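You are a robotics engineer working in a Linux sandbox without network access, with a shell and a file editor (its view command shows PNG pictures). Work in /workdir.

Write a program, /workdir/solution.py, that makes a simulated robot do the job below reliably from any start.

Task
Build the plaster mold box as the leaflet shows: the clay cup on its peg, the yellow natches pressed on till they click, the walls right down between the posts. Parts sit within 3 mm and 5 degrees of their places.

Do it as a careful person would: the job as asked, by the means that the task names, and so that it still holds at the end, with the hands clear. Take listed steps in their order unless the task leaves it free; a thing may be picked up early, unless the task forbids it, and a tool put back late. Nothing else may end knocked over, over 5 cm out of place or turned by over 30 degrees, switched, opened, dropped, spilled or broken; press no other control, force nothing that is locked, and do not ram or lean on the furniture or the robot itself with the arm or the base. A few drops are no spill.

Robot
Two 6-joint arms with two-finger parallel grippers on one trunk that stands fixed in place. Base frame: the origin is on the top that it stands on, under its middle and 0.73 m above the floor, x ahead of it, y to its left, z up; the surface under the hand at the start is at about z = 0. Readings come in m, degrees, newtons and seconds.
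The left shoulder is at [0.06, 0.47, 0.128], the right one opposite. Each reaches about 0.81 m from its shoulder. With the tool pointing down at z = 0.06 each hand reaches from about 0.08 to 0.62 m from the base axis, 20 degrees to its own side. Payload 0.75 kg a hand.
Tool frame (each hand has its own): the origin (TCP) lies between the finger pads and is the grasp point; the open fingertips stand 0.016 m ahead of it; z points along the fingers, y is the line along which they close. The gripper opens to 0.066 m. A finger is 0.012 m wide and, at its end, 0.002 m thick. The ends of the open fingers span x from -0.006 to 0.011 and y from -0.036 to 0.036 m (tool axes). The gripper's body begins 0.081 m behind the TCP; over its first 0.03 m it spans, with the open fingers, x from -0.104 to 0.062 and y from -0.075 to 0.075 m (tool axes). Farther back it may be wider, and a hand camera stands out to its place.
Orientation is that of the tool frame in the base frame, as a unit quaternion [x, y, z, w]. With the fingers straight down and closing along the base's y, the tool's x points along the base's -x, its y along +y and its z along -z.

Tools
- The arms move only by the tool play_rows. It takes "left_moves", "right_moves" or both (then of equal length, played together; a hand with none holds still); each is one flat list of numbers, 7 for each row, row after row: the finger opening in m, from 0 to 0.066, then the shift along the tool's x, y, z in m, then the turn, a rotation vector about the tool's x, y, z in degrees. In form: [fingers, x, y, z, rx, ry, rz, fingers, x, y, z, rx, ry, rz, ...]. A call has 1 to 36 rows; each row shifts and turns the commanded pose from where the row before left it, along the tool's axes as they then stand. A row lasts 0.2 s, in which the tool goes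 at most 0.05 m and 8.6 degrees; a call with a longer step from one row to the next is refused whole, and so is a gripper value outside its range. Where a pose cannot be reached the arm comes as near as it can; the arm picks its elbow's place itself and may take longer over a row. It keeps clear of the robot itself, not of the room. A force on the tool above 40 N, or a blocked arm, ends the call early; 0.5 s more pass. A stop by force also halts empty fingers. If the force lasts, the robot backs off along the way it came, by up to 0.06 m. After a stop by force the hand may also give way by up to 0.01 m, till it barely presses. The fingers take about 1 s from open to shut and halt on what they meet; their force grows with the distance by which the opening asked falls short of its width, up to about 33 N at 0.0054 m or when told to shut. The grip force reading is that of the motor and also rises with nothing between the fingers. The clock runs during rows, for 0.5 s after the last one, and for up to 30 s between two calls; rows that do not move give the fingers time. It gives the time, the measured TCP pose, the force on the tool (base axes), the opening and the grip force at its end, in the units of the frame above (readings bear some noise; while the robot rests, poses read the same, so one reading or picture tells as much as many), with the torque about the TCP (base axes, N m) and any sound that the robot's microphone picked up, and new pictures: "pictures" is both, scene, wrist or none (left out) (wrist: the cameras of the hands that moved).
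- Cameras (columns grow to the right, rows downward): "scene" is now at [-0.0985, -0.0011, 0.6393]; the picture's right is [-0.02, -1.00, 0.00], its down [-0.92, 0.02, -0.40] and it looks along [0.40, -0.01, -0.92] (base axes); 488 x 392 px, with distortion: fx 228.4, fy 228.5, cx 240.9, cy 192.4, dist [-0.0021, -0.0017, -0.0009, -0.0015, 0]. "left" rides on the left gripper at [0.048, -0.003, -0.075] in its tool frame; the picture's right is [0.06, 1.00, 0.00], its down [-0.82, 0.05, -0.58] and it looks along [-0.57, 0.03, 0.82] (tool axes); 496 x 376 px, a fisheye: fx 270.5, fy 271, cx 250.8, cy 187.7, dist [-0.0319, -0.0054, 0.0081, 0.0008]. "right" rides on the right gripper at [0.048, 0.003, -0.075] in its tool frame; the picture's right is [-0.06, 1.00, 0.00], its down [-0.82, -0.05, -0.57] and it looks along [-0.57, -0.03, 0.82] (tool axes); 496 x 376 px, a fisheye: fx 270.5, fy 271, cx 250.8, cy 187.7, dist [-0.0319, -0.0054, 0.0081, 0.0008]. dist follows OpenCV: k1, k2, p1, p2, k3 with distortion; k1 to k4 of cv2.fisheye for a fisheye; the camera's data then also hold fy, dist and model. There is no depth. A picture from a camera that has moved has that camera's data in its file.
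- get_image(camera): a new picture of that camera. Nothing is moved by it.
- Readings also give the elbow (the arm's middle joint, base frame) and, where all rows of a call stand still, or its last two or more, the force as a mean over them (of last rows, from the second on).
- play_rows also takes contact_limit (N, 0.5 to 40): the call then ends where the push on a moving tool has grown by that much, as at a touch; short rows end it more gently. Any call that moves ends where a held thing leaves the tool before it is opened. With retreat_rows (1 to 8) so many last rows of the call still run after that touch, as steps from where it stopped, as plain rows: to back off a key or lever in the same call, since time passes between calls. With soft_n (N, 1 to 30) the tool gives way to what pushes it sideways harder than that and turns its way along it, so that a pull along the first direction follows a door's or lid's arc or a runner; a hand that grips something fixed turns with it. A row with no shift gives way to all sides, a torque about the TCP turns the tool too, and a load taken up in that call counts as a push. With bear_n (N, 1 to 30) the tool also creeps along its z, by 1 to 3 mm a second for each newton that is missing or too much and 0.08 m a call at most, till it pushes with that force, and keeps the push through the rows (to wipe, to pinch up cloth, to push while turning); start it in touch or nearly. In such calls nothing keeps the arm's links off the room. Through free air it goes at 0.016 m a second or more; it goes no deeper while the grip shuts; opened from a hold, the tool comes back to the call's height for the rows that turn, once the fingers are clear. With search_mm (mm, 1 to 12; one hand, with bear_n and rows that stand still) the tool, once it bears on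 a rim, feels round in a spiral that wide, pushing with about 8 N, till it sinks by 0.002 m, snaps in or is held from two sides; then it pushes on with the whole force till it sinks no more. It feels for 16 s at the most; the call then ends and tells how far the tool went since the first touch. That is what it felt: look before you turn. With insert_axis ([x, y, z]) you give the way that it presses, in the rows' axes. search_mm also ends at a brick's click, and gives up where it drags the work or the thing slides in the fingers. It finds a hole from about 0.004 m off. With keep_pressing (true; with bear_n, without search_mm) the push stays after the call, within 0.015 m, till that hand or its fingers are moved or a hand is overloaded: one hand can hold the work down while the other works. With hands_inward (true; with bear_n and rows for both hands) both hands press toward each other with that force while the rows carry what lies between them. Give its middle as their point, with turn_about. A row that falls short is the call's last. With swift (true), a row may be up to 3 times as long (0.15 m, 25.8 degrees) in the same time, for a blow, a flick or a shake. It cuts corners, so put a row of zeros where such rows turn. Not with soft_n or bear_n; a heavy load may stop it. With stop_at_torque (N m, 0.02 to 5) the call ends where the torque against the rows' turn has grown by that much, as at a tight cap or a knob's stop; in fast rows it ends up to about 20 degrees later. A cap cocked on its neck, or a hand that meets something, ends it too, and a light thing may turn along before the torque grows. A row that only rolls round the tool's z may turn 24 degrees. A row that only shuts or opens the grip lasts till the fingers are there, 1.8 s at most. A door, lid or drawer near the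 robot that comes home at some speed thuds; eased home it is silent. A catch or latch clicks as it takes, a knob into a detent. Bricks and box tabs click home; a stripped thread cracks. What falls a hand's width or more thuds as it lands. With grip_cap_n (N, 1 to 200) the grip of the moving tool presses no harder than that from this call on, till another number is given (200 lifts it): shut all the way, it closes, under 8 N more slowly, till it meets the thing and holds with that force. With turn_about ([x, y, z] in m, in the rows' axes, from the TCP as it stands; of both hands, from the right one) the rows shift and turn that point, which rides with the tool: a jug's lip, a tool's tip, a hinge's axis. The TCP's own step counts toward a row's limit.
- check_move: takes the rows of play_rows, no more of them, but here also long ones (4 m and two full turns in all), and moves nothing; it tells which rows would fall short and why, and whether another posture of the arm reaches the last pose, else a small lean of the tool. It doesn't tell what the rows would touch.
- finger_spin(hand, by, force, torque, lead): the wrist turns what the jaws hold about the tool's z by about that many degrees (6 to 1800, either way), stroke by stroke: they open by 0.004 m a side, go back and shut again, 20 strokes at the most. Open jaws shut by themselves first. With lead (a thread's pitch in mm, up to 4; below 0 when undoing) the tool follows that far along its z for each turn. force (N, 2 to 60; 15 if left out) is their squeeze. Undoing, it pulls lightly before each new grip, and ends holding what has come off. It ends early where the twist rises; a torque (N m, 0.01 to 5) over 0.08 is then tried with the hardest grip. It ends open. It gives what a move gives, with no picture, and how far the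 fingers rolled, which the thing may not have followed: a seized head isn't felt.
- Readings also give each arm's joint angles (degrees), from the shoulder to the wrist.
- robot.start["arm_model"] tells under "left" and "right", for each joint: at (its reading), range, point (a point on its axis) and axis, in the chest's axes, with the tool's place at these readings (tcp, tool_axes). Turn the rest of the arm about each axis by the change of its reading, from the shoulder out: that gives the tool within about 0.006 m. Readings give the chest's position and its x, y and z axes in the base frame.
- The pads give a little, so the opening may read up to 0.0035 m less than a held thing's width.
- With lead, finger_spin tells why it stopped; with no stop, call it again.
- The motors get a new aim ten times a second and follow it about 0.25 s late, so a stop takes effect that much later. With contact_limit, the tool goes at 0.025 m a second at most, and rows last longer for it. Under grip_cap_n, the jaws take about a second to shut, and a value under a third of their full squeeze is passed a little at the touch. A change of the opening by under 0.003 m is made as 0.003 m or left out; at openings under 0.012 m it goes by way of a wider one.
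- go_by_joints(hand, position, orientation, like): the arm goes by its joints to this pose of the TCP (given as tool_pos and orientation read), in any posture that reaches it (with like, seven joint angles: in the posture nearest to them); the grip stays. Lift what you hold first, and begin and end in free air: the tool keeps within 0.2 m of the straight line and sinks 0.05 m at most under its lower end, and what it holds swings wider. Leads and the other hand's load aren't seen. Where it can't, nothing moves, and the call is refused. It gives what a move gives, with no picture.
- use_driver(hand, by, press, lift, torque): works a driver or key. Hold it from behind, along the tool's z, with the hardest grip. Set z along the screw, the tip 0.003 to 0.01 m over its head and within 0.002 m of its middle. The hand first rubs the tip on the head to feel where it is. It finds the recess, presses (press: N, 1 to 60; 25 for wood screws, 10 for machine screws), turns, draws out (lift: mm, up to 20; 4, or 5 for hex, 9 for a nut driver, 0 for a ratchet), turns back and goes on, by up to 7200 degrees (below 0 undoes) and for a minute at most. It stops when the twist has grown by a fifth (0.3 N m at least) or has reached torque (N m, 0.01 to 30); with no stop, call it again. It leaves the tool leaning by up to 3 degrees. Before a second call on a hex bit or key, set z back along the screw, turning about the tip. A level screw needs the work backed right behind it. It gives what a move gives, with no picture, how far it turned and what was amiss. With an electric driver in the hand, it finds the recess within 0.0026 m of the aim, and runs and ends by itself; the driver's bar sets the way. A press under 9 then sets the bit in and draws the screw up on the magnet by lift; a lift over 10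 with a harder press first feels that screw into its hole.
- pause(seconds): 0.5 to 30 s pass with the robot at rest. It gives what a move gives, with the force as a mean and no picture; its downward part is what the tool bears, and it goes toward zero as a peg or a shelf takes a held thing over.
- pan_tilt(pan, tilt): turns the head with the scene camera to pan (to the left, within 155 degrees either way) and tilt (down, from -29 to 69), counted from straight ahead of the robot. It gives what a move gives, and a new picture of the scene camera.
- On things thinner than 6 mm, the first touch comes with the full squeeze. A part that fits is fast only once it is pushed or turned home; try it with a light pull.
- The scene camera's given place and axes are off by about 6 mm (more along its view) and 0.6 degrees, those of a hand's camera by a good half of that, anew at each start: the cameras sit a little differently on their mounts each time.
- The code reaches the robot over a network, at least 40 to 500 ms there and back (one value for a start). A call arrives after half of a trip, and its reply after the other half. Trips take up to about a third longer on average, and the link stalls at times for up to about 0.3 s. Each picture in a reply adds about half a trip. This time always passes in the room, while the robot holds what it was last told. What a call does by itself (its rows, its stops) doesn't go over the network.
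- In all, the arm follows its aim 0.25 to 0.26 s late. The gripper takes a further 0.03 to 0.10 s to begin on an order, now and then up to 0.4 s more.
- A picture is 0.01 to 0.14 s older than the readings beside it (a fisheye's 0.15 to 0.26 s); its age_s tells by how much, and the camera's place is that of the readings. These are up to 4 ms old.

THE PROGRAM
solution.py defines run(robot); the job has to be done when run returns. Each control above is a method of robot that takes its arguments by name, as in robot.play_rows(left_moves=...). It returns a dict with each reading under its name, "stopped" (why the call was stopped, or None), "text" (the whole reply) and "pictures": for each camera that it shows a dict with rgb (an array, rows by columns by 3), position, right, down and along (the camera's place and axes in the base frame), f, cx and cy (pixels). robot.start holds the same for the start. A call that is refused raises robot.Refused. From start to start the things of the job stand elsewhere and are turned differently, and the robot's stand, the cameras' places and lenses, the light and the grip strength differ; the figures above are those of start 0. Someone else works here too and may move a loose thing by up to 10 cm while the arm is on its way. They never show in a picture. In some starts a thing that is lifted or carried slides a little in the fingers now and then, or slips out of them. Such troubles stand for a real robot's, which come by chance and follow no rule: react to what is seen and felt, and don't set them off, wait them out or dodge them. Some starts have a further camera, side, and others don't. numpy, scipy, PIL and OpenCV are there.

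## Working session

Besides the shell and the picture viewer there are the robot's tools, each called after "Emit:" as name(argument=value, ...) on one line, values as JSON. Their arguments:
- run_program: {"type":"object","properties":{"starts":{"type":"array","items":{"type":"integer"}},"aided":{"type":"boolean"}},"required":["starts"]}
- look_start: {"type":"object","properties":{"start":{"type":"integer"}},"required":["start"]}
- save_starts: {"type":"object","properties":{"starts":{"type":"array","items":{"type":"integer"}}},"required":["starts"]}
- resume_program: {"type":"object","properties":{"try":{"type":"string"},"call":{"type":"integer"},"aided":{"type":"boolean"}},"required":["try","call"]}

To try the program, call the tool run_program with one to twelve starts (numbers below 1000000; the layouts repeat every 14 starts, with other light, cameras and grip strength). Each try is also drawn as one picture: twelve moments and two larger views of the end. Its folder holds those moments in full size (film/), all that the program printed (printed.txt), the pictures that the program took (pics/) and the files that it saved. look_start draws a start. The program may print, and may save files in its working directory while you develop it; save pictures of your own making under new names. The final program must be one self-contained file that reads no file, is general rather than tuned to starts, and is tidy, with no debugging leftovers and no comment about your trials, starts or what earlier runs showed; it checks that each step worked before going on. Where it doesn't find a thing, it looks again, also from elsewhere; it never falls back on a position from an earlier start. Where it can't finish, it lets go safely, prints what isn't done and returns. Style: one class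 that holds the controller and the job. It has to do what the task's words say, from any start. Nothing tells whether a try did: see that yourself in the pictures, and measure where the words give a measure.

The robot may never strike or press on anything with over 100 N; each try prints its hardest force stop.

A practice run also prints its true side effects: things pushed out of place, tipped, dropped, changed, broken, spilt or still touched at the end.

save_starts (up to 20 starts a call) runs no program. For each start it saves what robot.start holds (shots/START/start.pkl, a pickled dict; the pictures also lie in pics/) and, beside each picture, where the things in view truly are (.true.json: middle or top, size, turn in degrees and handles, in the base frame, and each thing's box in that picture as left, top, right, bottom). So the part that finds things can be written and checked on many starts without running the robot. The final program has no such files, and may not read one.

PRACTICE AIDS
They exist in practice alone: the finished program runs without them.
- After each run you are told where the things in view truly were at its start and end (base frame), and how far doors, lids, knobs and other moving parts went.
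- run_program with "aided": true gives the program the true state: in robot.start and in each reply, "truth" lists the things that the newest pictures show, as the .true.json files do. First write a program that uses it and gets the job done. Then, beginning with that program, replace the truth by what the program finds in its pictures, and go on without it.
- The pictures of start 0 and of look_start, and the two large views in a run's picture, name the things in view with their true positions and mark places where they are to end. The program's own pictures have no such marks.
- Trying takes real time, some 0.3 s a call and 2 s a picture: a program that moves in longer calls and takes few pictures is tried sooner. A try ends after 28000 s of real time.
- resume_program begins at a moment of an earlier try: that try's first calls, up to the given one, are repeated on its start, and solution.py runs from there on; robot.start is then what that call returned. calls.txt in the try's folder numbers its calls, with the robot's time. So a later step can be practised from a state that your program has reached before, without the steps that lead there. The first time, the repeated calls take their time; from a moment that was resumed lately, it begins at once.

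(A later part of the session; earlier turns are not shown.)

```bash
cd /workdir && cat src/d_parts.py src/e_plan.py
```

```text
    # ---------------------------------------------------------------- parts in pictures

    @staticmethod
    def hidden(points, eye, blocks):
        """Which points lie behind one of the blocks as seen from the eye."""
        behind = np.zeros(len(points), bool)
        for solid in blocks:
            start, end, half = apply(inv(solid.place), points), apply(inv(solid.place), eye), solid.half - 2e-4
            times = (np.array([-half, half])[:, None] - start) / (end - start + 1e-12)
            behind |= np.maximum(times.min(0).max(1), 0) < np.minimum(times.max(0).min(1), 1)
        return behind

    def contour(self, view, kind, place, screens=()):
        """The points of a part whose edges should show in the view, with their pixels and normals."""
        if kind.colour is not None:
            pixels = self.project(view, apply(place, kind.points))
            outermost = (pixels @ AROUND.T).argmax(0)
            points, pixels, normals = kind.points[outermost], pixels[outermost], AROUND
        else:
            shown = ~self.hidden(kind.points, apply(inv(place), view.camera[:3, 3]), kind.solids)
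            points = kind.points[shown]
            pixels, normals = self.normals(view, points, kind.tangents[shown], inv(place) @ view.camera)
        shown = self.in_sight(view, pixels, normals) & ~self.hidden(apply(place, points), view.camera[:3, 3], screens)
        return points[shown], pixels[shown], normals[shown]

    def fit_part(self, views, kind, guess, spread, reaches=(6, 4, 2.5, 2), pivot=None, screens=()):
        """Fits a part's edges in the views, moving it within the spread about the pivot frame.

        The result tells its place, how well its edges fit and how much of its top outline is in sight."""
        pivot = guess if pivot is None else pivot
        x, rest = np.zeros(6), inv(pivot) @ guess
        nearest = min(np.linalg.norm(view.camera[:3, 3] - apply(guess, UP * kind.height / 2)) for view in views)
        tolerance = max(1.1, 0.17 / nearest) if kind.colour is not None else 1.1
        for reach in reaches:
            marks = []
            for view in views:
                points, pixels, normals = self.contour(view, kind, pivot @ exp(x) @ rest, screens)
                if len(points) > 5:
                    signal = view.layers if kind.colour is None else view.tint
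                    found, height, _ = self.edges(signal, pixels, normals, reach)
                    marks.append((view, points, found + normals * 0.5 * (kind.colour is not None), normals, height > 10))
            if not marks:
                return SimpleNamespace(kind=kind, place=guess, quality=0.0, sight=0.0)

            def misfit(x):
                place = pivot @ exp(x) @ rest
                return np.concatenate([np.where(strong, ((self.project(view, apply(place, points)) - found) * normals).sum(1), 9)
                                       for view, points, found, normals, strong in marks])
            x = self.robust_fit(misfit, x, np.asarray(spread), max(reach / 4, tolerance / 2.2))[0]
        fits, heights = np.abs(misfit(x)) < tolerance, np.concatenate([mark[1][:, 2] for mark in marks])
        top = heights >= (kind.height - 1e-6 if kind.colour is None else 0)
        whole = (kind.points[:, 2] > kind.height - 1e-6).sum() if kind.colour is None else len(AROUND)
        return SimpleNamespace(kind=kind, place=pivot @ exp(x) @ rest, sight=top.sum() / whole,
                               quality=min(fits[top].sum() / max(top.sum(), 1), fits.mean() + 0.15))

    @staticmethod
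    def grain(image):
        """The direction of the edges in an image, as the cosine and sine of the doubled angle."""
        down, right = (cv2.Sobel(image, cv2.CV_32F, *order, scale=1 / 8).reshape(image.shape) for order in ((0, 1), (1, 0)))
        parts = [(right ** 2 - down ** 2).sum(2), 2 * (right * down).sum(2), (right ** 2 + down ** 2).sum(2)]
        parts = [cv2.GaussianBlur(part, (0, 0), 0.7) for part in parts]
        return cv2.GaussianBlur(np.dstack(parts[:2]) / (parts[2][..., None] + 30), (0, 0), 0.7)

    def spot_outline(self, views, z, outline, angles, cell=0.001):
        """Poses at height z, best first, at which a flat outline lies along edges of the pictures.

        Of several views only what is tan in all of them counts, which leaves what truly lies at that height."""
        middle = np.mean([self.ground(view, (view.centre[0], 130), z) for view in views], 0)
        x, y = np.meshgrid(*[centre + np.arange(-0.22, 0.22, cell) for centre in middle[:2]])
        pixels = [self.project(view, np.stack([x, y, 0 * x + z], -1)) for view in views]
        free = [sample(view.free, at) > 0.99 for view, at in zip(views, pixels)]
        if len(views) == 1:
            plan = sample(views[0].image, pixels[0])
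        else:
            tints = [np.where(shown, sample(view.tint, at), np.nan) for view, at, shown in zip(views, pixels, free)]
            plan = np.maximum(np.nan_to_num(np.fmin.reduce(tints)), 0)[..., None] / 2
        grain = self.grain(plan) * np.any(free, 0)[..., None]
        points, tangents = strokes(ring(outline, 0), cell, cell)
        size = int(np.linalg.norm(outline, axis=1).max() / cell) + 2
        scores = []
        for angle in angles:
            at = np.round(points @ turn(UP * angle).T / cell).astype(int) + size
            doubled = 2 * (np.arctan2(tangents[:, 1], tangents[:, 0]) + angle)
            template = np.zeros((2 * size + 1, 2 * size + 1, 2), np.float32)
            np.add.at(template, (at[:, 1], at[:, 0]), -np.c_[np.cos(doubled), np.sin(doubled)] / len(at))
            scores.append(cv2.matchTemplate(grain, template, cv2.TM_CCORR))
        best, which = np.max(scores, 0), np.argmax(scores, 0)
        rows, columns = np.nonzero((best == cv2.dilate(best, np.ones((9, 9), np.uint8))) & (best > 0.25))
        order = np.argsort(-best[rows, columns])[:14]
        return [standing(x[r + size, c + size], y[r + size, c + size], z, angles[which[r, c]])
                for r, c in zip(rows[order], columns[order])]

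    def spot_round(self, view, kind):
        """Rough places of round parts from their colour and size."""
        soft = cv2.GaussianBlur(view.image, (0, 0), 1)
        mask = (soft @ kind.colour > np.maximum(30, (0.3 if kind is CUP else 0.45) * soft[..., 0])).astype(np.uint8)
        _, _, stats, centres = cv2.connectedComponentsWithStats(mask)
        middles = self.ground(view, centres[1:], kind.height / 2)
        sizes = view.focal[0] * kind.half[0] / np.linalg.norm(middles - view.camera[:3, 3], axis=1)
        return [shift(*middle[:2]) for middle, share in zip(middles, stats[1:, 4] / (np.pi * sizes ** 2)) if 0.4 < share < 2]

    def spot(self, views, kind):
        """Rough poses at which an upright part of that kind may stand."""
        if kind.colour is not None:
            return [place for view in views for place in self.spot_round(view, kind)]
        top = kind.floor + kind.height
        if kind is WALL:
            found = self.spot_outline(views, top, kind.outline, np.radians(np.arange(0, 180, 1.5)), 0.0015)
        else:
            found = [place for view in views
                     for place in self.spot_outline([view], top, kind.outline, np.radians(np.arange(0, 90, 6)))[:8]]
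        return [place @ shift(z=-kind.height) for place in found]

    def confirm(self, views, kind, guess, screens=()):
        """Fits an upright part near the guess."""
        if kind is WALL:
            screens = [*screens, block(guess, (0.3, 0.3, RACK_TOP - RACK_FLOOR + 0.002))]
        return self.fit_part(views, kind, guess, (0.005, 0.005, 1e-5, 1e-5, 1e-5, 0.1 if kind.symmetry else 1e-5),
                             screens=screens)

    def detect(self, views, kind):
        """The upright parts of that kind in the views."""
        parts, found = [self.confirm(views, kind, guess) for guess in self.spot(views, kind)], []
        for part in sorted(parts, key=lambda part: -part.quality):
            if part.quality > 0.7 and part.sight > 0.7 and all(self.gap(part, other) > 0.002 for other in found):
                found.append(part)
        return found

    @staticmethod
    def bodies(parts):
        return [block(part.place @ solid.place, solid.half, solid.rounding) for part in parts for solid in part.kind.body]

    def gap(self, part, other):
        """Roughly the free distance between the middle of one part and the body of another."""
        return self.distance(apply(part.place, [(0, 0, 0.01)]), self.bodies([other]))[0] - part.kind.half[1]

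    @staticmethod
    def distance(points, blocks):
        """Each point's signed distance from the nearest of the blocks."""
        nearest = np.full(len(points), np.inf)
        for solid in blocks:
            beyond = np.abs(apply(inv(solid.place), points)) - solid.half
            corner = beyond[:, :2] + solid.rounding
            aside = np.linalg.norm(np.maximum(corner, 0), axis=1) + np.minimum(corner.max(1), 0) - solid.rounding
            both = np.c_[aside, beyond[:, 2]]
            nearest = np.minimum(nearest, np.linalg.norm(np.maximum(both, 0), axis=1) + np.minimum(both.max(1), 0))
        return nearest

    # ---------------------------------------------------------------- finding and planning

    def look(self, arm, stops):
        """Views from (x, y, z, yaw, pitch) stops, given for the left arm and mirrored for the right."""
        views = []
        for x, y, z, yaw, pitch in stops:
            target = pointing((x, arm.side * y, z), np.radians(arm.side * yaw), np.radians(pitch))
            if self.solve(arm, target) is not None:
                self.travel(arm, target, pictures="wrist")
                views.append(self.view(arm))
        return views

    def set_goals(self):
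        """Lists the places of the parts in the leaflet's order, with the studs found on the board."""
        cell = 0.0005
        x, y = np.meshgrid(*[np.arange(-0.055, 0.055, cell)] * 2)
        points, plans = apply(self.board, np.stack([x, y, 0 * x + STUD_HEIGHT / 2], -1)), []
        for view in self.left.views + self.right.views:
            pixels = self.project(view, points)
            plans.append(np.ma.masked_where(sample(view.free, pixels) < 0.99, sample(view.tint, pixels)))
        plan = np.ma.median(np.ma.stack(plans), 0)
        _, _, stats, centres = cv2.connectedComponentsWithStats((plan > np.ma.median(plan) / 2).filled(0).astype(np.uint8))
        studs = [at for at, area in zip(centres[1:] * cell - 0.055, stats[1:, 4]) if area > 80 and np.hypot(*at) > 0.035]
        if len(studs) != 3:
            raise Trouble("the three studs are not to be seen")
        studs.sort(key=lambda at: at[1] - 0.1 * at[0])
        quarter, a = np.pi / 2, SOCKET_AT
        self.goals = [
            SimpleNamespace(kind=kind, name=name, on_board=place, place=self.board @ place, done=False)
            for kind, name, place in [
                (CUP, "cup", shift()),
                *[(NATCH, f"natch {number + 1}", shift(*at)) for number, at in enumerate(studs)],
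                (POST, "far right post", shift(a, -a, -SOCKET_DEPTH)), (POST, "near right post", shift(-a, -a, -SOCKET_DEPTH)),
                (POST, "far left post", shift(a, a, -SOCKET_DEPTH)), (POST, "near left post", shift(-a, a, -SOCKET_DEPTH)),
                (WALL, "left wall", shift(0, a)), (WALL, "far wall", standing(a, 0, 0, quarter)),
                (WALL, "near wall", standing(-a, 0, 0, quarter)), (WALL, "right wall", shift(0, -a))]]

    def track_board(self, arm):
        """Follows the board, which stands loose; where it is not as expected, it is sought from above."""
        spread = (0.002, 0.002, 3e-4, 0.002, 0.002, 0.01)

        def fit(view, board, reaches):
            screens = self.others()
            if arm.held:
                screens += self.bodies([SimpleNamespace(kind=arm.held.kind, place=self.tool(arm) @ arm.hold)])
            return self.fit_board(view, board, reaches, spread, board, screens)
        seen = fit(self.view(arm), self.board, (6, 4, 2.5, 2))
        if seen.fitting < 0.45 * seen.sight - 5:
            start, spread = self.tool(arm), (0.01, 0.01, 3e-4, 0.002, 0.002, 0.1)
            for stop in [(0.175, 0.12, 0.22, -90, -12), (0.18, 0.03, 0.22, -90, -12), (0.2, 0.06, 0.22, -40, -8)]:
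                views = self.look(arm, [stop])
                board = self.spot_board(views[0]) if views else None
                seen = None if board is None else fit(views[0], board, (12, 8, 5, 3, 2, 2))
                if seen and seen.fitting > 60:
                    break
            else:
                raise Trouble("the board is not to be found")
            self.travel(arm, start)
        self.board = standing(*seen.place[:2, 3], BOARD_TOP, yaw_of(self.board) + wrap(
            yaw_of(seen.place) - yaw_of(self.board), np.pi / 2))
        for goal in self.goals:
            goal.place = self.board @ goal.on_board
        return seen

    def survey(self, arm):
        """Finds the loose parts on the arm's side, from further stops while some are missing."""
        kinds = (CUP, NATCH, POST) if arm is self.left else (WALL,)
        wanted = {kind.name: sum(goal.kind is kind and not goal.done for goal in self.goals) for kind in kinds}
        rounds = ([[(0.3, 0.33, 0.22, -90, -15), (0.28, 0.2, 0.22, -90, -15), (0.1, 0.2, 0.22, -90, -15),
                    (0.1, 0.31, 0.22, -90, -20), (0.17, 0.27, 0.22, -90, -15)],
                   [(0.27, 0.38, 0.22, -90, -30), (0.33, 0.4, 0.29, -20, -10), (0.2, 0.3, 0.22, 0, -15),
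                    (0.15, 0.28, 0.22, 180, -10), (0.18, 0.12, 0.22, -90, -15)]]
                  if arm is self.left else
                  [[(0.2, 0.35, 0.22, -60, 0), (0.17, 0.26, 0.22, 0, -15), (0.18, 0.22, 0.22, -90, -15),
                    (0.12, 0.3, 0.22, -90, -10)],
                   [(0.27, 0.32, 0.22, -90, -10), (0.16, 0.26, 0.22, 180, -10), (0.22, 0.3, 0.25, -30, -10)]])
        self.fingers(arm, OPEN)
        views = []
        for stops in rounds:
            views += self.look(arm, stops)
            found = [part for kind in kinds if wanted[kind.name] for part in self.detect(views, kind)
                     if np.abs(apply(inv(self.board), part.place[:3, 3])[:2]).max() > BOARD_HALF]
            if all(sum(part.kind.name == name for part in found) >= count for name, count in wanted.items()):
                break
        self.loose = found + [part for part in self.loose if part.kind.name not in wanted]
        arm.surveyed = True

    def allow_for_leaflet(self):
        """Keeps clear of the leaflet, which leans back behind the board and ends short of the parts beside it."""
        rim = self.board[0, 3] + BOARD_HALF + 0.02
        end = min([part.place[1, 3] - 0.045 for part in self.loose if part.place[0, 3] > rim - 0.02] + [0.33])
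        self.leaflet = [block(pose(turn([0, np.radians(20), 0]), (rim, end, 0)) @ shift(0.05, -0.4, 0.14), (0.05, 0.4, 0.14))]

    def others(self, part=None):
        """The bodies of all standing parts but one."""
        return self.bodies([other for other in self.loose + [goal for goal in self.goals if goal.done] if other is not part])

    @staticmethod
    def raised(place):
        """A part's pose lifted to where it is carried."""
        return shift(z=CARRY - place[2, 3]) @ place

    def merit(self, arm, kind, hold, places, obstacles):
        """How good it is to have a part at these poses: free room about the hand in mm, less awkward reach."""
        tools, stretch = [place @ inv(hold) for place in places], 0.0
        fingers = FINGER + (0, kind.opening / 2, 0)
        points = np.vstack([apply(tool, np.r_[HAND, fingers, fingers * (1, -1, 1)]) for tool in tools])
        room = self.distance(points, obstacles + FIXTURES).min()
        if room < 0.001:
            return -np.inf
        for tool in tools + [self.raised(places[0]) @ inv(hold)]:
            q = self.solve(arm, tool)
            if q is None:
                return -np.inf
            stretch = max(stretch, 10 * (0.8 - q[2]) + 0.3 * abs(q[5]), 0.3 * abs(q[5]))
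        return 1000 * min(room, 0.012) + 500 * min(self.distance(points, self.leaflet).min(), 0.01) - stretch

    def best_turn(self, arm, kind, hold, place, obstacles, tilting=False):
        """The merit and pose of the best of the turns that leave a part looking the same."""
        options = []
        for yaw in np.linspace(0, 2 * np.pi, kind.symmetry or 24, endpoint=False):
            turned = place @ standing(0, 0, 0, yaw)
            places = [turned] + [self.corner_first(arm, turned, SOCKET_DEPTH, 0.0, 10)[0]] * tilting
            options.append((self.merit(arm, kind, hold, places, obstacles), turned))
        return max(options, key=lambda option: option[0])

    def choose(self, arm, parts, goal):
        """The part to take for a goal, its pose as the hand is to face it, and the hold; None if there is no way."""
        kind, options = goal.kind, []
        for height in kind.grips:
            for pitch in kind.pitches:
                hold = shift(*PAD) @ inv(pointing((-kind.aside, 0, height), 0, np.radians(pitch)))
                there = self.best_turn(arm, kind, hold, goal.place, self.others(), kind is POST)[0]
                cost = 0.2 * abs(pitch - kind.pitches[0]) + 150 * (height - kind.grips[0])
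                for part in parts if np.isfinite(there) else []:
                    here, place = self.best_turn(arm, kind, hold, part.place, self.others(part))
                    options.append((here + there - cost, part, place, hold))
        best = max(options, key=lambda option: option[0], default=[-np.inf])
        return best[1:] if np.isfinite(best[0]) else None
```

```bash
cd /workdir && cat src/f_job.py src/dev.py e7.py off.py mont.py
```

```text
    # ---------------------------------------------------------------- handling

    def carry_to(self, arm, place, tolerance, hold=None):
        """Brings the held part down to a pose from just above it."""
        hold = arm.hold if hold is None else hold
        self.move(arm, shift(z=0.008) @ place @ inv(hold))
        self.move(arm, place @ inv(hold))
        self.settle(arm, place @ inv(hold), tolerance, hold[:3, 3])

    def bear(self, arm, stages, point=(0, 0, 0)):
        """Takes the held part through (pose, force, rows) stages; the force acts at a point of the part."""
        self.push(arm, [(place @ inv(arm.hold), np.asarray(force, float), rows) for place, force, rows in stages],
                  apply(arm.hold, point), pictures="wrist")

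    def rise(self, arm):
        """Goes straight up till the fingers, and what they hold, clear all parts."""
        tool = self.tool(arm)
        lowest = apply(tool, arm.hold[:3, 3] if arm.held else (0, 0, 0.02))[2]
        if lowest < CARRY - 0.005:
            self.follow(arm, self.line(arm, shift(z=CARRY - lowest) @ tool), learn=False, pictures="wrist")
        if not arm.anchored:
            self.anchor(arm)

    def recheck(self, arm, part, place):
        """The part's pose in a new picture, in which the other loose parts also have to be where they were."""
        view = self.view(arm)
        for other in self.loose:
            if other is not part:
                seen = self.confirm([view], other.kind, other.place, self.others(other))
                if seen.sight > 0.7 and seen.quality < 0.45:
                    raise Trouble(f"a {other.kind.name} is no longer where it was")
        seen = self.confirm([view], part.kind, place, self.others(part))
        if seen.quality < 0.6:
            raise Trouble(f"the {part.kind.name} is no longer where it was")
        return seen.place

    def measure_hold(self, arm, resting=False):
        """Finds the held part in the hand's own picture; returns its pose. It may have slid or swivelled."""
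        kind = arm.held.kind
        if abs(arm.width + 0.0012 - 2 * kind.half[1]) > 0.0035 + 0.08 * kind.half[1]:
            arm.held = None
            raise Trouble(f"the {kind.name} is not between the fingers")
        view, tool = self.view(arm), self.tool(arm)
        view.free[:] = 1
        guess = tool @ arm.hold
        pivot = pose(guess[:3, :3], apply(tool, PAD))
        if kind.symmetry:
            spread = (0.004, 0.001, 0.004, 0.01, 0.1, 0.01)
        elif resting:
            spread = (0.003, 0.002, 1e-5, 1e-5, 1e-5, 1e-5)
        else:
            spread = (1e-4, 1e-4, 0.004, 1e-5, 0.1 if kind is CUP else 1e-5, 1e-5)
        screens = [] if kind.symmetry else self.others()
        best = self.fit_part([view], kind, guess, spread, (8, 5, 3, 2, 2), pivot, screens)
        if best.quality < (0.85 if kind.symmetry else 0.7) and not resting:
            for drop in np.arange(-0.006, 0.8 * kind.height, 0.006):
                for swivel in np.radians((0,) if kind is NATCH else (0, -10, 10, -20, 20)):
                    start = pivot @ exp(np.array([0, 0, 0, 0, swivel, 0])) @ shift(z=-drop) @ inv(pivot) @ guess
                    seen = self.fit_part([view], kind, start, spread, (14, 9, 5, 3, 2, 2), pivot, screens)
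                    best = seen if seen.quality > best.quality + 0.05 and seen.sight > 0.5 else best
        if best.quality < 0.5:
            raise Trouble(f"the {kind.name} is not to be made out in the hand")
        arm.hold = inv(tool) @ best.place
        return best.place

    def pick(self, arm, part, place, hold):
        """Takes a part, looking at it again on the way down, and lifts it."""
        kind = part.kind
        self.fingers(arm, kind.opening)
        self.travel(arm, self.raised(place) @ inv(hold), pictures="wrist")
        place = self.recheck(arm, part, place)
        over = kind.height - apply(inv(hold), PAD)[2] + 0.015
        self.move(arm, shift(z=over) @ place @ inv(hold), pictures="wrist")
        place = self.recheck(arm, part, place)
        self.carry_to(arm, place, 0.001, hold)
        self.fingers(arm, 0.0, pictures="wrist")
        self.loose = [other for other in self.loose if other is not part]
        arm.held, arm.hold = part, inv(self.tool(arm)) @ place
        part.place = self.measure_hold(arm, resting=True)
        self.rise(arm)
        self.measure_hold(arm)

    def release(self, arm):
        """Eases off, opens the fingers and goes up; returns the views that were had on the way."""
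        kind = arm.held.kind
        self.bear(arm, [(self.tool(arm) @ arm.hold, -UP, 3)])
        self.fingers(arm, kind.opening, pictures="wrist")
        arm.held, views = None, [self.view(arm)]
        self.rise(arm)
        return views + [self.view(arm)]

    # ---------------------------------------------------------------- seating the parts

    def seat_round(self, arm, place):
        """Presses the cup over its peg, or a natch on to its stud till it clicks."""
        kind = arm.held.kind
        pin, force = (PEG_HEIGHT, 6) if kind is CUP else (STUD_HEIGHT, 24)
        for attempt in range(5):
            self.carry_to(arm, shift(z=pin + 0.003) @ place, 0.0008)
            arm.heard = ""
            if attempt % 2 == 0:
                self.bear(arm, [(place, -2 * UP, 6), (place, -force * UP, 8)])
            else:
                down = inv(self.tool(arm))[:3, :3] @ -UP
                self.read(arm, self.robot.play_rows(**{arm.name + "_moves": [0.0] * 21}, bear_n=max(force, 10),
                                                    search_mm=4, insert_axis=down.tolist(), pictures="wrist"))
                arm.aim, arm.anchored, arm.pushing = arm.q, False, None
            if "snap" in arm.heard if kind is NATCH else self.measure_hold(arm)[2, 3] < place[2, 3] + 0.003:
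                return
            self.rise(arm)
            self.measure_hold(arm)
        raise Trouble(f"the {kind.name} does not go on")

    @staticmethod
    def corner_first(arm, place, height, inset, degrees):
        """A post's pose over its socket, leaning toward the arm with that foot corner lowest; and that corner."""
        toward = np.array([-1.0, np.sign(apply(inv(place), arm.points[0])[1]), 0.0])
        lean = pose(turn(np.cross(UP, unit(toward)) * np.radians(degrees)))
        return (place @ shift(*((POST_HALF - inset) * toward + height * UP)) @ lean @ shift(*(-POST_HALF * toward)),
                POST_HALF * toward)

    def seat_post(self, arm, place):
        """Dips a post's corner into the socket, draws it into the socket's corner, rights it and presses it down."""
        def at(depth, inset, degrees):
            return self.corner_first(arm, place, SOCKET_DEPTH - depth, inset, degrees)[0]
        corner = self.corner_first(arm, place, 0, 0, 0)[1]
        side = place[:3, :3] @ corner / POST_HALF
        for _ in range(4):
            self.move(arm, at(-0.03, 0.0025, 10) @ inv(arm.hold), pictures="wrist")
            self.measure_hold(arm)
            self.carry_to(arm, at(-0.004, 0.0025, 10), 0.0008)
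            self.bear(arm, [(at(0.0025, 0.0025, 10), 0 * UP, 4), (at(0.003, 0, 10), 1.2 * side, 4),
                            (at(0.006, 0, 6), 1.2 * side - UP, 4), (at(0.01, 0, 0), 0.8 * side - UP, 5)], corner)
            if self.measure_hold(arm)[2, 3] < place[2, 3] + SOCKET_DEPTH - 0.004:
                self.bear(arm, [(place, -2 * UP, 5), (place, -7 * UP, 3)])
                if self.measure_hold(arm)[2, 3] < place[2, 3] + 0.002:
                    return
            self.rise(arm)
        raise Trouble("the post does not go into its socket")

    def seat_wall(self, arm, place):
        """Dips both ends of a wall into the posts' slots, trying nearby if one catches, and pushes it right down."""
        rim = POST_LENGTH - SOCKET_DEPTH
        for x, y in 0.0012 * np.array([(0, 0), (0, 0), (0, 1), (0, -1), (1, 0), (-1, 0), (1, 1), (-1, -1), (1, -1), (-1, 1)]):
            self.carry_to(arm, place @ shift(x, y, rim + 0.003), 0.0005)
            for aside, height, force in ((1, rim - 0.006, 0), (0, rim - 0.018, 0), (0, rim / 2, 0), (0, 0, 6)):
                stage = place @ shift(aside * x, aside * y, height)
                self.bear(arm, [(stage, 0 * UP, 6)] + [(stage, -force * UP, 3)] * (force > 0))
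                ends = apply(inv(place) @ self.measure_hold(arm), [(WALL_HALF, 0, 0), (-WALL_HALF, 0, 0)])[:, 2]
                if ends.max() > height + (0.002 if force else 0.0035) + 0.003 * (0 < height < rim - 0.01):
                    break
            else:
                return
            self.rise(arm)
            self.measure_hold(arm)
        raise Trouble("the wall does not go into its slots")

    def insert(self, arm, goal):
        """Carries the held part to its goal, seats it, lets go and looks whether it sits right."""
        kind = goal.kind
        merit, place = self.best_turn(arm, kind, arm.hold, goal.place, self.others(), kind is POST)
        if not np.isfinite(merit):
            raise Trouble(f"the {kind.name} sits badly in the hand")
        self.travel(arm, self.raised(place) @ inv(arm.hold), pictures="wrist")
        self.measure_hold(arm)
        turned = inv(goal.place) @ place
        self.track_board(arm)
        place = goal.place @ turned
        if np.linalg.norm((self.tool(arm) @ arm.hold - place)[:2, 3]) > 0.005:
            self.travel(arm, self.raised(place) @ inv(arm.hold))
        {"post": self.seat_post, "wall": self.seat_wall}.get(kind.name, self.seat_round)(arm, place)
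        if not self.sits_right(self.release(arm), goal):
            raise Trouble(f"the {goal.name} does not sit right")

    def sits_right(self, views, goal):
        """Whether the views show a part within its tolerance of the goal."""
        board = block(self.board @ shift(z=-BOARD_TOP / 2), (BOARD_HALF, BOARD_HALF, BOARD_TOP / 2))
        swivel = 0.05 if goal.kind.symmetry else 1e-5
        seen = self.fit_part(views, goal.kind, goal.place, (0.003, 0.003, 0.003, swivel, swivel, swivel),
                             screens=self.others(goal) + [board] * (goal.kind is POST))
        off = log(inv(goal.place) @ seen.place)
        return seen.quality > 0.6 and np.linalg.norm(off[:3]) < 0.0028 and np.linalg.norm(off[3:]) < np.radians(4)

    # ---------------------------------------------------------------- the job

    def prepare(self):
        arms = self.right, self.left
        for arm in arms:
            self.anchor(arm)
            self.park(arm)
        for arm in arms:
            self.study_board(arm)
            self.park(arm)
        self.calibrate(arms)
        self.set_goals()
        self.survey(self.left)
        self.allow_for_leaflet()

    def use(self, arm):
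        """Makes room for an arm by parking the other."""
        other = self.right if arm is self.left else self.left
        if other.side * self.tool(other)[1, 3] < 0.3:
            self.park(other)

    def bring(self, arm, goal):
        """Takes the handiest loose part for a goal and seats it there."""
        self.use(arm)
        if not arm.surveyed:
            self.survey(arm)
        choice = self.choose(arm, [part for part in self.loose if part.kind is goal.kind], goal)
        if choice is None:
            raise Trouble(f"no {goal.kind.name} is found that the hand can take")
        self.pick(arm, *choice)
        self.insert(arm, goal)

    def relay(self, goal):
        """The left wall is beyond the right arm, which hands it over by standing it in the far slots."""
        station = next(other for other in self.goals if other.name == "far wall")
        if not any(part.kind is WALL and self.gap(station, part) < 0 for part in self.loose):
            self.bring(self.right, station)
            self.loose.append(SimpleNamespace(kind=WALL, place=station.place))
        self.use(self.left)
        choice = self.choose(self.left, [part for part in self.loose if part.kind is WALL and self.gap(station, part) < 0], goal)
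        if choice is None:
            raise Trouble("the left hand cannot take the wall over")
        self.pick(self.left, *choice)
        self.insert(self.left, goal)

    def recover(self, arm):
        """Gets the hand empty and clear after a step has failed."""
        if arm.held:
            self.rise(arm)
            self.measure_hold(arm)
            self.travel(arm, self.raised(arm.held.place) @ inv(arm.hold))
            self.carry_to(arm, shift(z=0.003) @ arm.held.place, 0.001)
            self.bear(arm, [(arm.held.place, -2 * UP, 4)])
            self.release(arm)
        elif arm.opening == 0:
            self.fingers(arm, arm.width + 0.012 if arm.width < 0.05 else OPEN)
        self.rise(arm)
        arm.surveyed = False

    def inspect(self, goal):
        """Looks from two sides whether a part sits at the goal."""
        arm = self.right if goal.kind is WALL and goal.name != "left wall" else self.left
        self.use(arm)
        self.fingers(arm, OPEN)
        x, y = goal.place[0, 3], arm.side * goal.place[1, 3]
        views = self.look(arm, [(x - 0.02, y + 0.04, 0.2, -75, 0), (x + 0.01, y + 0.07, 0.2, -105, 5)])
        self.track_board(arm)
        return self.sits_right(views, goal)

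    def mount(self, goal):
        for attempt in range(5):
            try:
                if attempt and self.inspect(goal):
                    pass
                elif goal.name == "left wall":
                    self.relay(goal)
                else:
                    self.bring(self.right if goal.kind is WALL else self.left, goal)
                goal.done = True
                return
            except Trouble as trouble:
                print(f"{goal.name}: {trouble}")
                for arm in (self.left, self.right):
                    self.recover(arm)
        raise Trouble(f"the {goal.name} could not be put in place")

import pickle, time, traceback
np.set_printoptions(precision=2, suppress=True, linewidth=200)
class Spy:
    def __init__(s, robot):
        s.base = BASE; s.r = robot; s.start = robot.start; s.Refused = robot.Refused; s.log = [('start', {}, robot.start)]
    def __getattr__(s, name):
        f = getattr(s.r, name)
        def call(**kw):
            o = f(**kw); s.log.append((name, kw, o)); return o
        return call
LOGF = []
def say(*a):
    if not LOGF: LOGF.append(open('dev.txt', 'w'))
    print(*a, file=LOGF[0], flush=True)
def extra(o):
    return [l for l in o['text'].split('\n') if not l.startswith(('left_', 'right_', 'chest', 'time_s', 'head pan', 'stops so far')) and 'joints allow' not in l]
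def run(robot):
    spy = Spy(robot)
    if STATE:
        import base64, zlib
        job = Dev.__new__(Dev); vars(job).update(pickle.loads(zlib.decompress(base64.b64decode(STATE)))); job.robot = spy; K={k.name:k for k in (CUP,NATCH,POST,WALL)}; [setattr(p,'kind',K[p.kind.name]) for p in job.loose+job.goals+[a.held for a in (job.left,job.right) if a.held]]
    else: job = Dev(spy)
    try: job.main()
    except BaseException: say(traceback.format_exc()); print(traceback.format_exc()[-200:])
    snapshot(job)
    for n,k,o in spy.log:
        for p in o.get('pictures',{}).values(): p['rgb']=p['rgb'] if n=='start' else None
    pickle.dump(spy.log, open('log.pkl', 'wb'))
D=np.radians
def tr(arm,name,near=None):
    out=[ [round(c*1e3) for c in t['centre']]+[t['yaw'],t['tilt']] for t in arm.reply.get('truth',[]) if t['name']==name]
    return out if near is None or not out else min(out,key=lambda t:np.hypot(t[0]-near[0]*1e3,t[1]-near[1]*1e3))
def mm(T): return log(T)*np.repeat([1e3,57.3],3)
def snapshot(job):
    import copy
    d={k:v for k,v in vars(job).items() if k not in ('robot','last')}
    keep=[(a,a.views,a.reply) for a in (job.left,job.right)]
    for a,_,r in keep: a.views=[]; a.reply={**r,'pictures':{}}
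    pickle.dump(d,open(f'state_{job.robot.base+len(job.robot.log)-1}.pkl','wb'))
    for a,v,r in keep: a.views=v; a.reply=r
NAMES={'cup':'clay cup model','natch':'yellow natch','post':'corner post','wall':'cottle wall'}
class Dev(MoldBoxJob):
    qs=[]
    def n(s): return s.robot.base+len(s.robot.log)-1
    def truth(s,arm,kind,P):
        c=apply(P,(0,0,kind.height/2)); t=tr(arm,NAMES[kind.name],c)
        return t
    def measure_hold(s,arm,resting=False):
        kind=arm.held.kind; h0=arm.hold; s.qs=[0]
        try: P=super().measure_hold(arm,resting)
        except Trouble: say(s.n(),'   HOLD LOST w',arm.width,extra(arm.reply),s.truth(arm,kind,s.tool(arm)@h0)); raise
        d=mm(inv(h0)@arm.hold); rel=mm(inv(s.place)@P) if getattr(s,'place',None) is not None and np.linalg.norm((P-s.place)[:2,3])<0.02 else ''
        say(s.n(),'   hold'+(' SLID' if np.linalg.norm(d[:3])>2.5 or np.abs(d[3:]).max()>2.5 else ''),d.round(1),'q %.2f%s'%(max(s.qs),'*'*(len(s.qs)>2)),'w',arm.width,'at',rel.round(1) if len(rel) else '',extra(arm.reply) or '',s.truth(arm,kind,P) or '')
        return P
    def fit_part(s,*a,**k):
        r=super().fit_part(*a,**k); s.q=r.quality; s.last=r; s.qs.append(r.quality); return r
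    def pick(s,arm,part,place,hold):
        G=inv(hold); s.place=None
        say(s.n(),'PICK',arm.name,part.kind.name,mm(place)[[0,1,2,5]].round(),'pitch %.0f h %.0f'%(np.degrees(np.arcsin(G[0,2])),apply(G,PAD)[2]*1e3),'t',arm.reply['time_s'])
        super().pick(arm,part,place,hold)
    def recheck(s,arm,part,place):
        P=super().recheck(arm,part,place); say(s.n(),'   recheck',mm(inv(place)@P)[[0,1,5]].round(1),'q %.2f s %.2f'%(s.q,s.last.sight)); return P
    def carry_to(s,arm,place,tolerance,hold=None):
        n=s.n(); super().carry_to(arm,place,tolerance,hold)
        say(s.n(),'   carried',s.n()-n,mm(inv(place)@s.tool(arm)@(arm.hold if hold is None else hold)).round(1))
    def seat_round(s,arm,place): s.place=place; super().seat_round(arm,place)
    def seat_post(s,arm,place): s.place=place; super().seat_post(arm,place)
    def seat_wall(s,arm,place): s.place=place; super().seat_wall(arm,place)
    def sits_right(s,views,goal):
        ok=super().sits_right(views,goal)
        say(s.n(),'SITS',goal.name,ok,mm(inv(goal.place)@s.last.place).round(1),'q %.2f s %.2f'%(s.q,s.last.sight),s.truth(views[-1].arm,goal.kind,goal.place) or ''); return ok
    def track_board(s,arm):
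        b=s.board
        for k in range(2):
            q=arm.q
            if k: s.play(arm,[arm.aim]*3,pictures='wrist')
            seen=super().track_board(arm); say(s.n(),'   board',mm(inv(b)@seen.place).round(1),round(seen.fitting),seen.sight,np.degrees(arm.q-q))
    def survey(s,arm):
        super().survey(arm); say(s.n(),'SURVEY',arm.name,[(p.kind.name,*(p.place[:2,3]*1e3).round().astype(int).tolist()) for p in s.loose])
    def recover(s,arm):
        if arm is s.left: say(s.n(),'TROUBLE',repr(sys.exc_info()[1]),extra(s.robot.log[-1][2]))
        super().recover(arm)
    def main(s):
        if not s.goals: s.prepare(); say('board',s.board[:2,3]*1e3)
        for goal in s.goals:
            if not goal.done: snapshot(s); s.mount(goal)
        for arm in (s.left,s.right): s.park(arm)
        say('END',s.left.reply['time_s'])
import sys
"""offline replay helper"""
import pickle, numpy as np, cv2, sys
from lib import *
np.set_printoptions(precision=2, suppress=True, linewidth=200)
class Fake:
    class Refused(Exception): pass
    def __init__(s, log): s.start=log[0][2]; s.log=log; s.k=0
    def __getattr__(s, name):
        def call(**kw):
            s.k+=1; n,k,o=s.log[s.k]
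            assert n==name,(s.k,n,name)
            return o
        return call
def load(run):
    import glob
    from PIL import Image
    L=pickle.load(open(f'runs/{run}/log.pkl','rb'))
    pics=[(h,p) for n,k,o in L[1:] for h,p in o.get('pictures',{}).items()]
    if pics and pics[0][1]['rgb'] is None:
        F=sorted((f for f in glob.glob(f'runs/{run}/pics/*.png') if '/000_' not in f),key=lambda f:int(f.split('/')[-1].split('_')[0]))[-len(pics):]
        assert len(F)==len(pics),(len(F),len(pics))
        for f,(h,p) in zip(F,pics): p['file']=f; p['rgb']=np.array(Image.open(f).convert('RGB')); assert h in f
    return L
def restore(run,n=None):
    import glob
    L=load(run); job=MoldBoxJob.__new__(MoldBoxJob)
    F=sorted(glob.glob(f'runs/{run}/state_*.pkl'),key=lambda f:int(f.split('_')[-1][:-4]))
    f=[f for f in F if n is None or int(f.split('_')[-1][:-4])<=n][-1]
    vars(job).update(pickle.load(open(f,'rb'))); job.robot=Fake(L)
    K={k.name:k for k in (CUP,NATCH,POST,WALL)}
    for p in job.loose+job.goals: p.kind=K[p.kind.name]
    return job,L
def view_at(job,L,i,hand=None):
    o=L[i][2]; hand=hand or list(o['pictures'])[0]; arm=getattr(job,hand); job.read(arm,o); return job.develop(arm,o['pictures'][hand])
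def calibrated(run):
    log=load(run); job=MoldBoxJob(Fake(log))
    for arm in (job.right, job.left):
        job.anchor(arm); job.park(arm)
    for arm in (job.right, job.left):
        job.study_board(arm); job.park(arm)
    job.calibrate([job.right, job.left])
    return job, log
def views(job, log, hand=None):
    out=[]
    for i,(n,k,o) in enumerate(log):
        for arm in (job.left, job.right):
            if hand and arm.name!=hand: continue
            if arm.name in o.get('pictures',{}) and arm.name+'_tool_pos' in o:
                job.read(arm,o); v=job.develop(arm,o['pictures'][arm.name]); v.index=i; out.append(v)
    return out
def plan(job,v,frame,half,cell,z=0,hy=None):
    hy=hy or half
    a=np.arange(half,-half-1e-9,-cell); b=np.arange(hy,-hy-1e-9,-cell)
    x,y=np.meshgrid(a,b,indexing='ij')
    return sample(v.image, job.project(v, apply(frame,np.stack([x,y,0*x+z],-1)))).clip(0,255).astype(np.uint8)
def overlay(job,v,kind,P,S=3,h=None,reach=2,screens=()):
    pts,px,nm=job.contour(v,kind,P,screens)
    sig=v.layers if kind.colour is None else v.tint
    f,ht,_=job.edges(sig,px,nm,reach); err=np.abs(((f-px)*nm).sum(1))
    lo,hi=px.min(0),px.max(0); c=((lo+hi)/2).round().astype(int); h=h or int((hi-lo).max()/2+10); S=360/(2*h+1)
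    im=cv2.resize(cv2.getRectSubPix(v.image.astype(np.uint8),(2*h+1,2*h+1),(float(c[0]),float(c[1]))),(360,360),interpolation=cv2.INTER_CUBIC)
    for q,a,e in zip(px,ht,err): cv2.circle(im,tuple((((q-c+h)+.5)*S).astype(int)),1,(0,255,0) if a>12 and e<1 else (255,0,0) if a>12 else (0,0,255),-1)
    return im
import sys,glob,os
from PIL import Image,ImageDraw
def mont(files,out,cols=3,scale=1.0,crop=None,labels=None):
    ims=[Image.open(f).convert('RGB') if isinstance(f,str) else Image.fromarray(f).convert('RGB') for f in files]
    if crop: ims=[i.crop(crop) for i in ims]
    if scale!=1: ims=[i.resize((int(i.width*scale),int(i.height*scale)),Image.LANCZOS) for i in ims]
    W=max(i.width for i in ims);H=max(i.height for i in ims)
    m=Image.new('RGB',(W*cols,H*((len(ims)+cols-1)//cols)))
    for j,im in enumerate(ims):
        lab=labels[j] if labels else (os.path.basename(files[j])[:-4] if isinstance(files[j],str) else str(j))
        ImageDraw.Draw(im).text((3,im.height-12),lab,fill=(255,255,0))
        m.paste(im,((j%cols)*W,(j//cols)*H))
    m.save(out)
if __name__=='__main__':
    mont(sys.argv[3:],sys.argv[1],int(sys.argv[2]))
```

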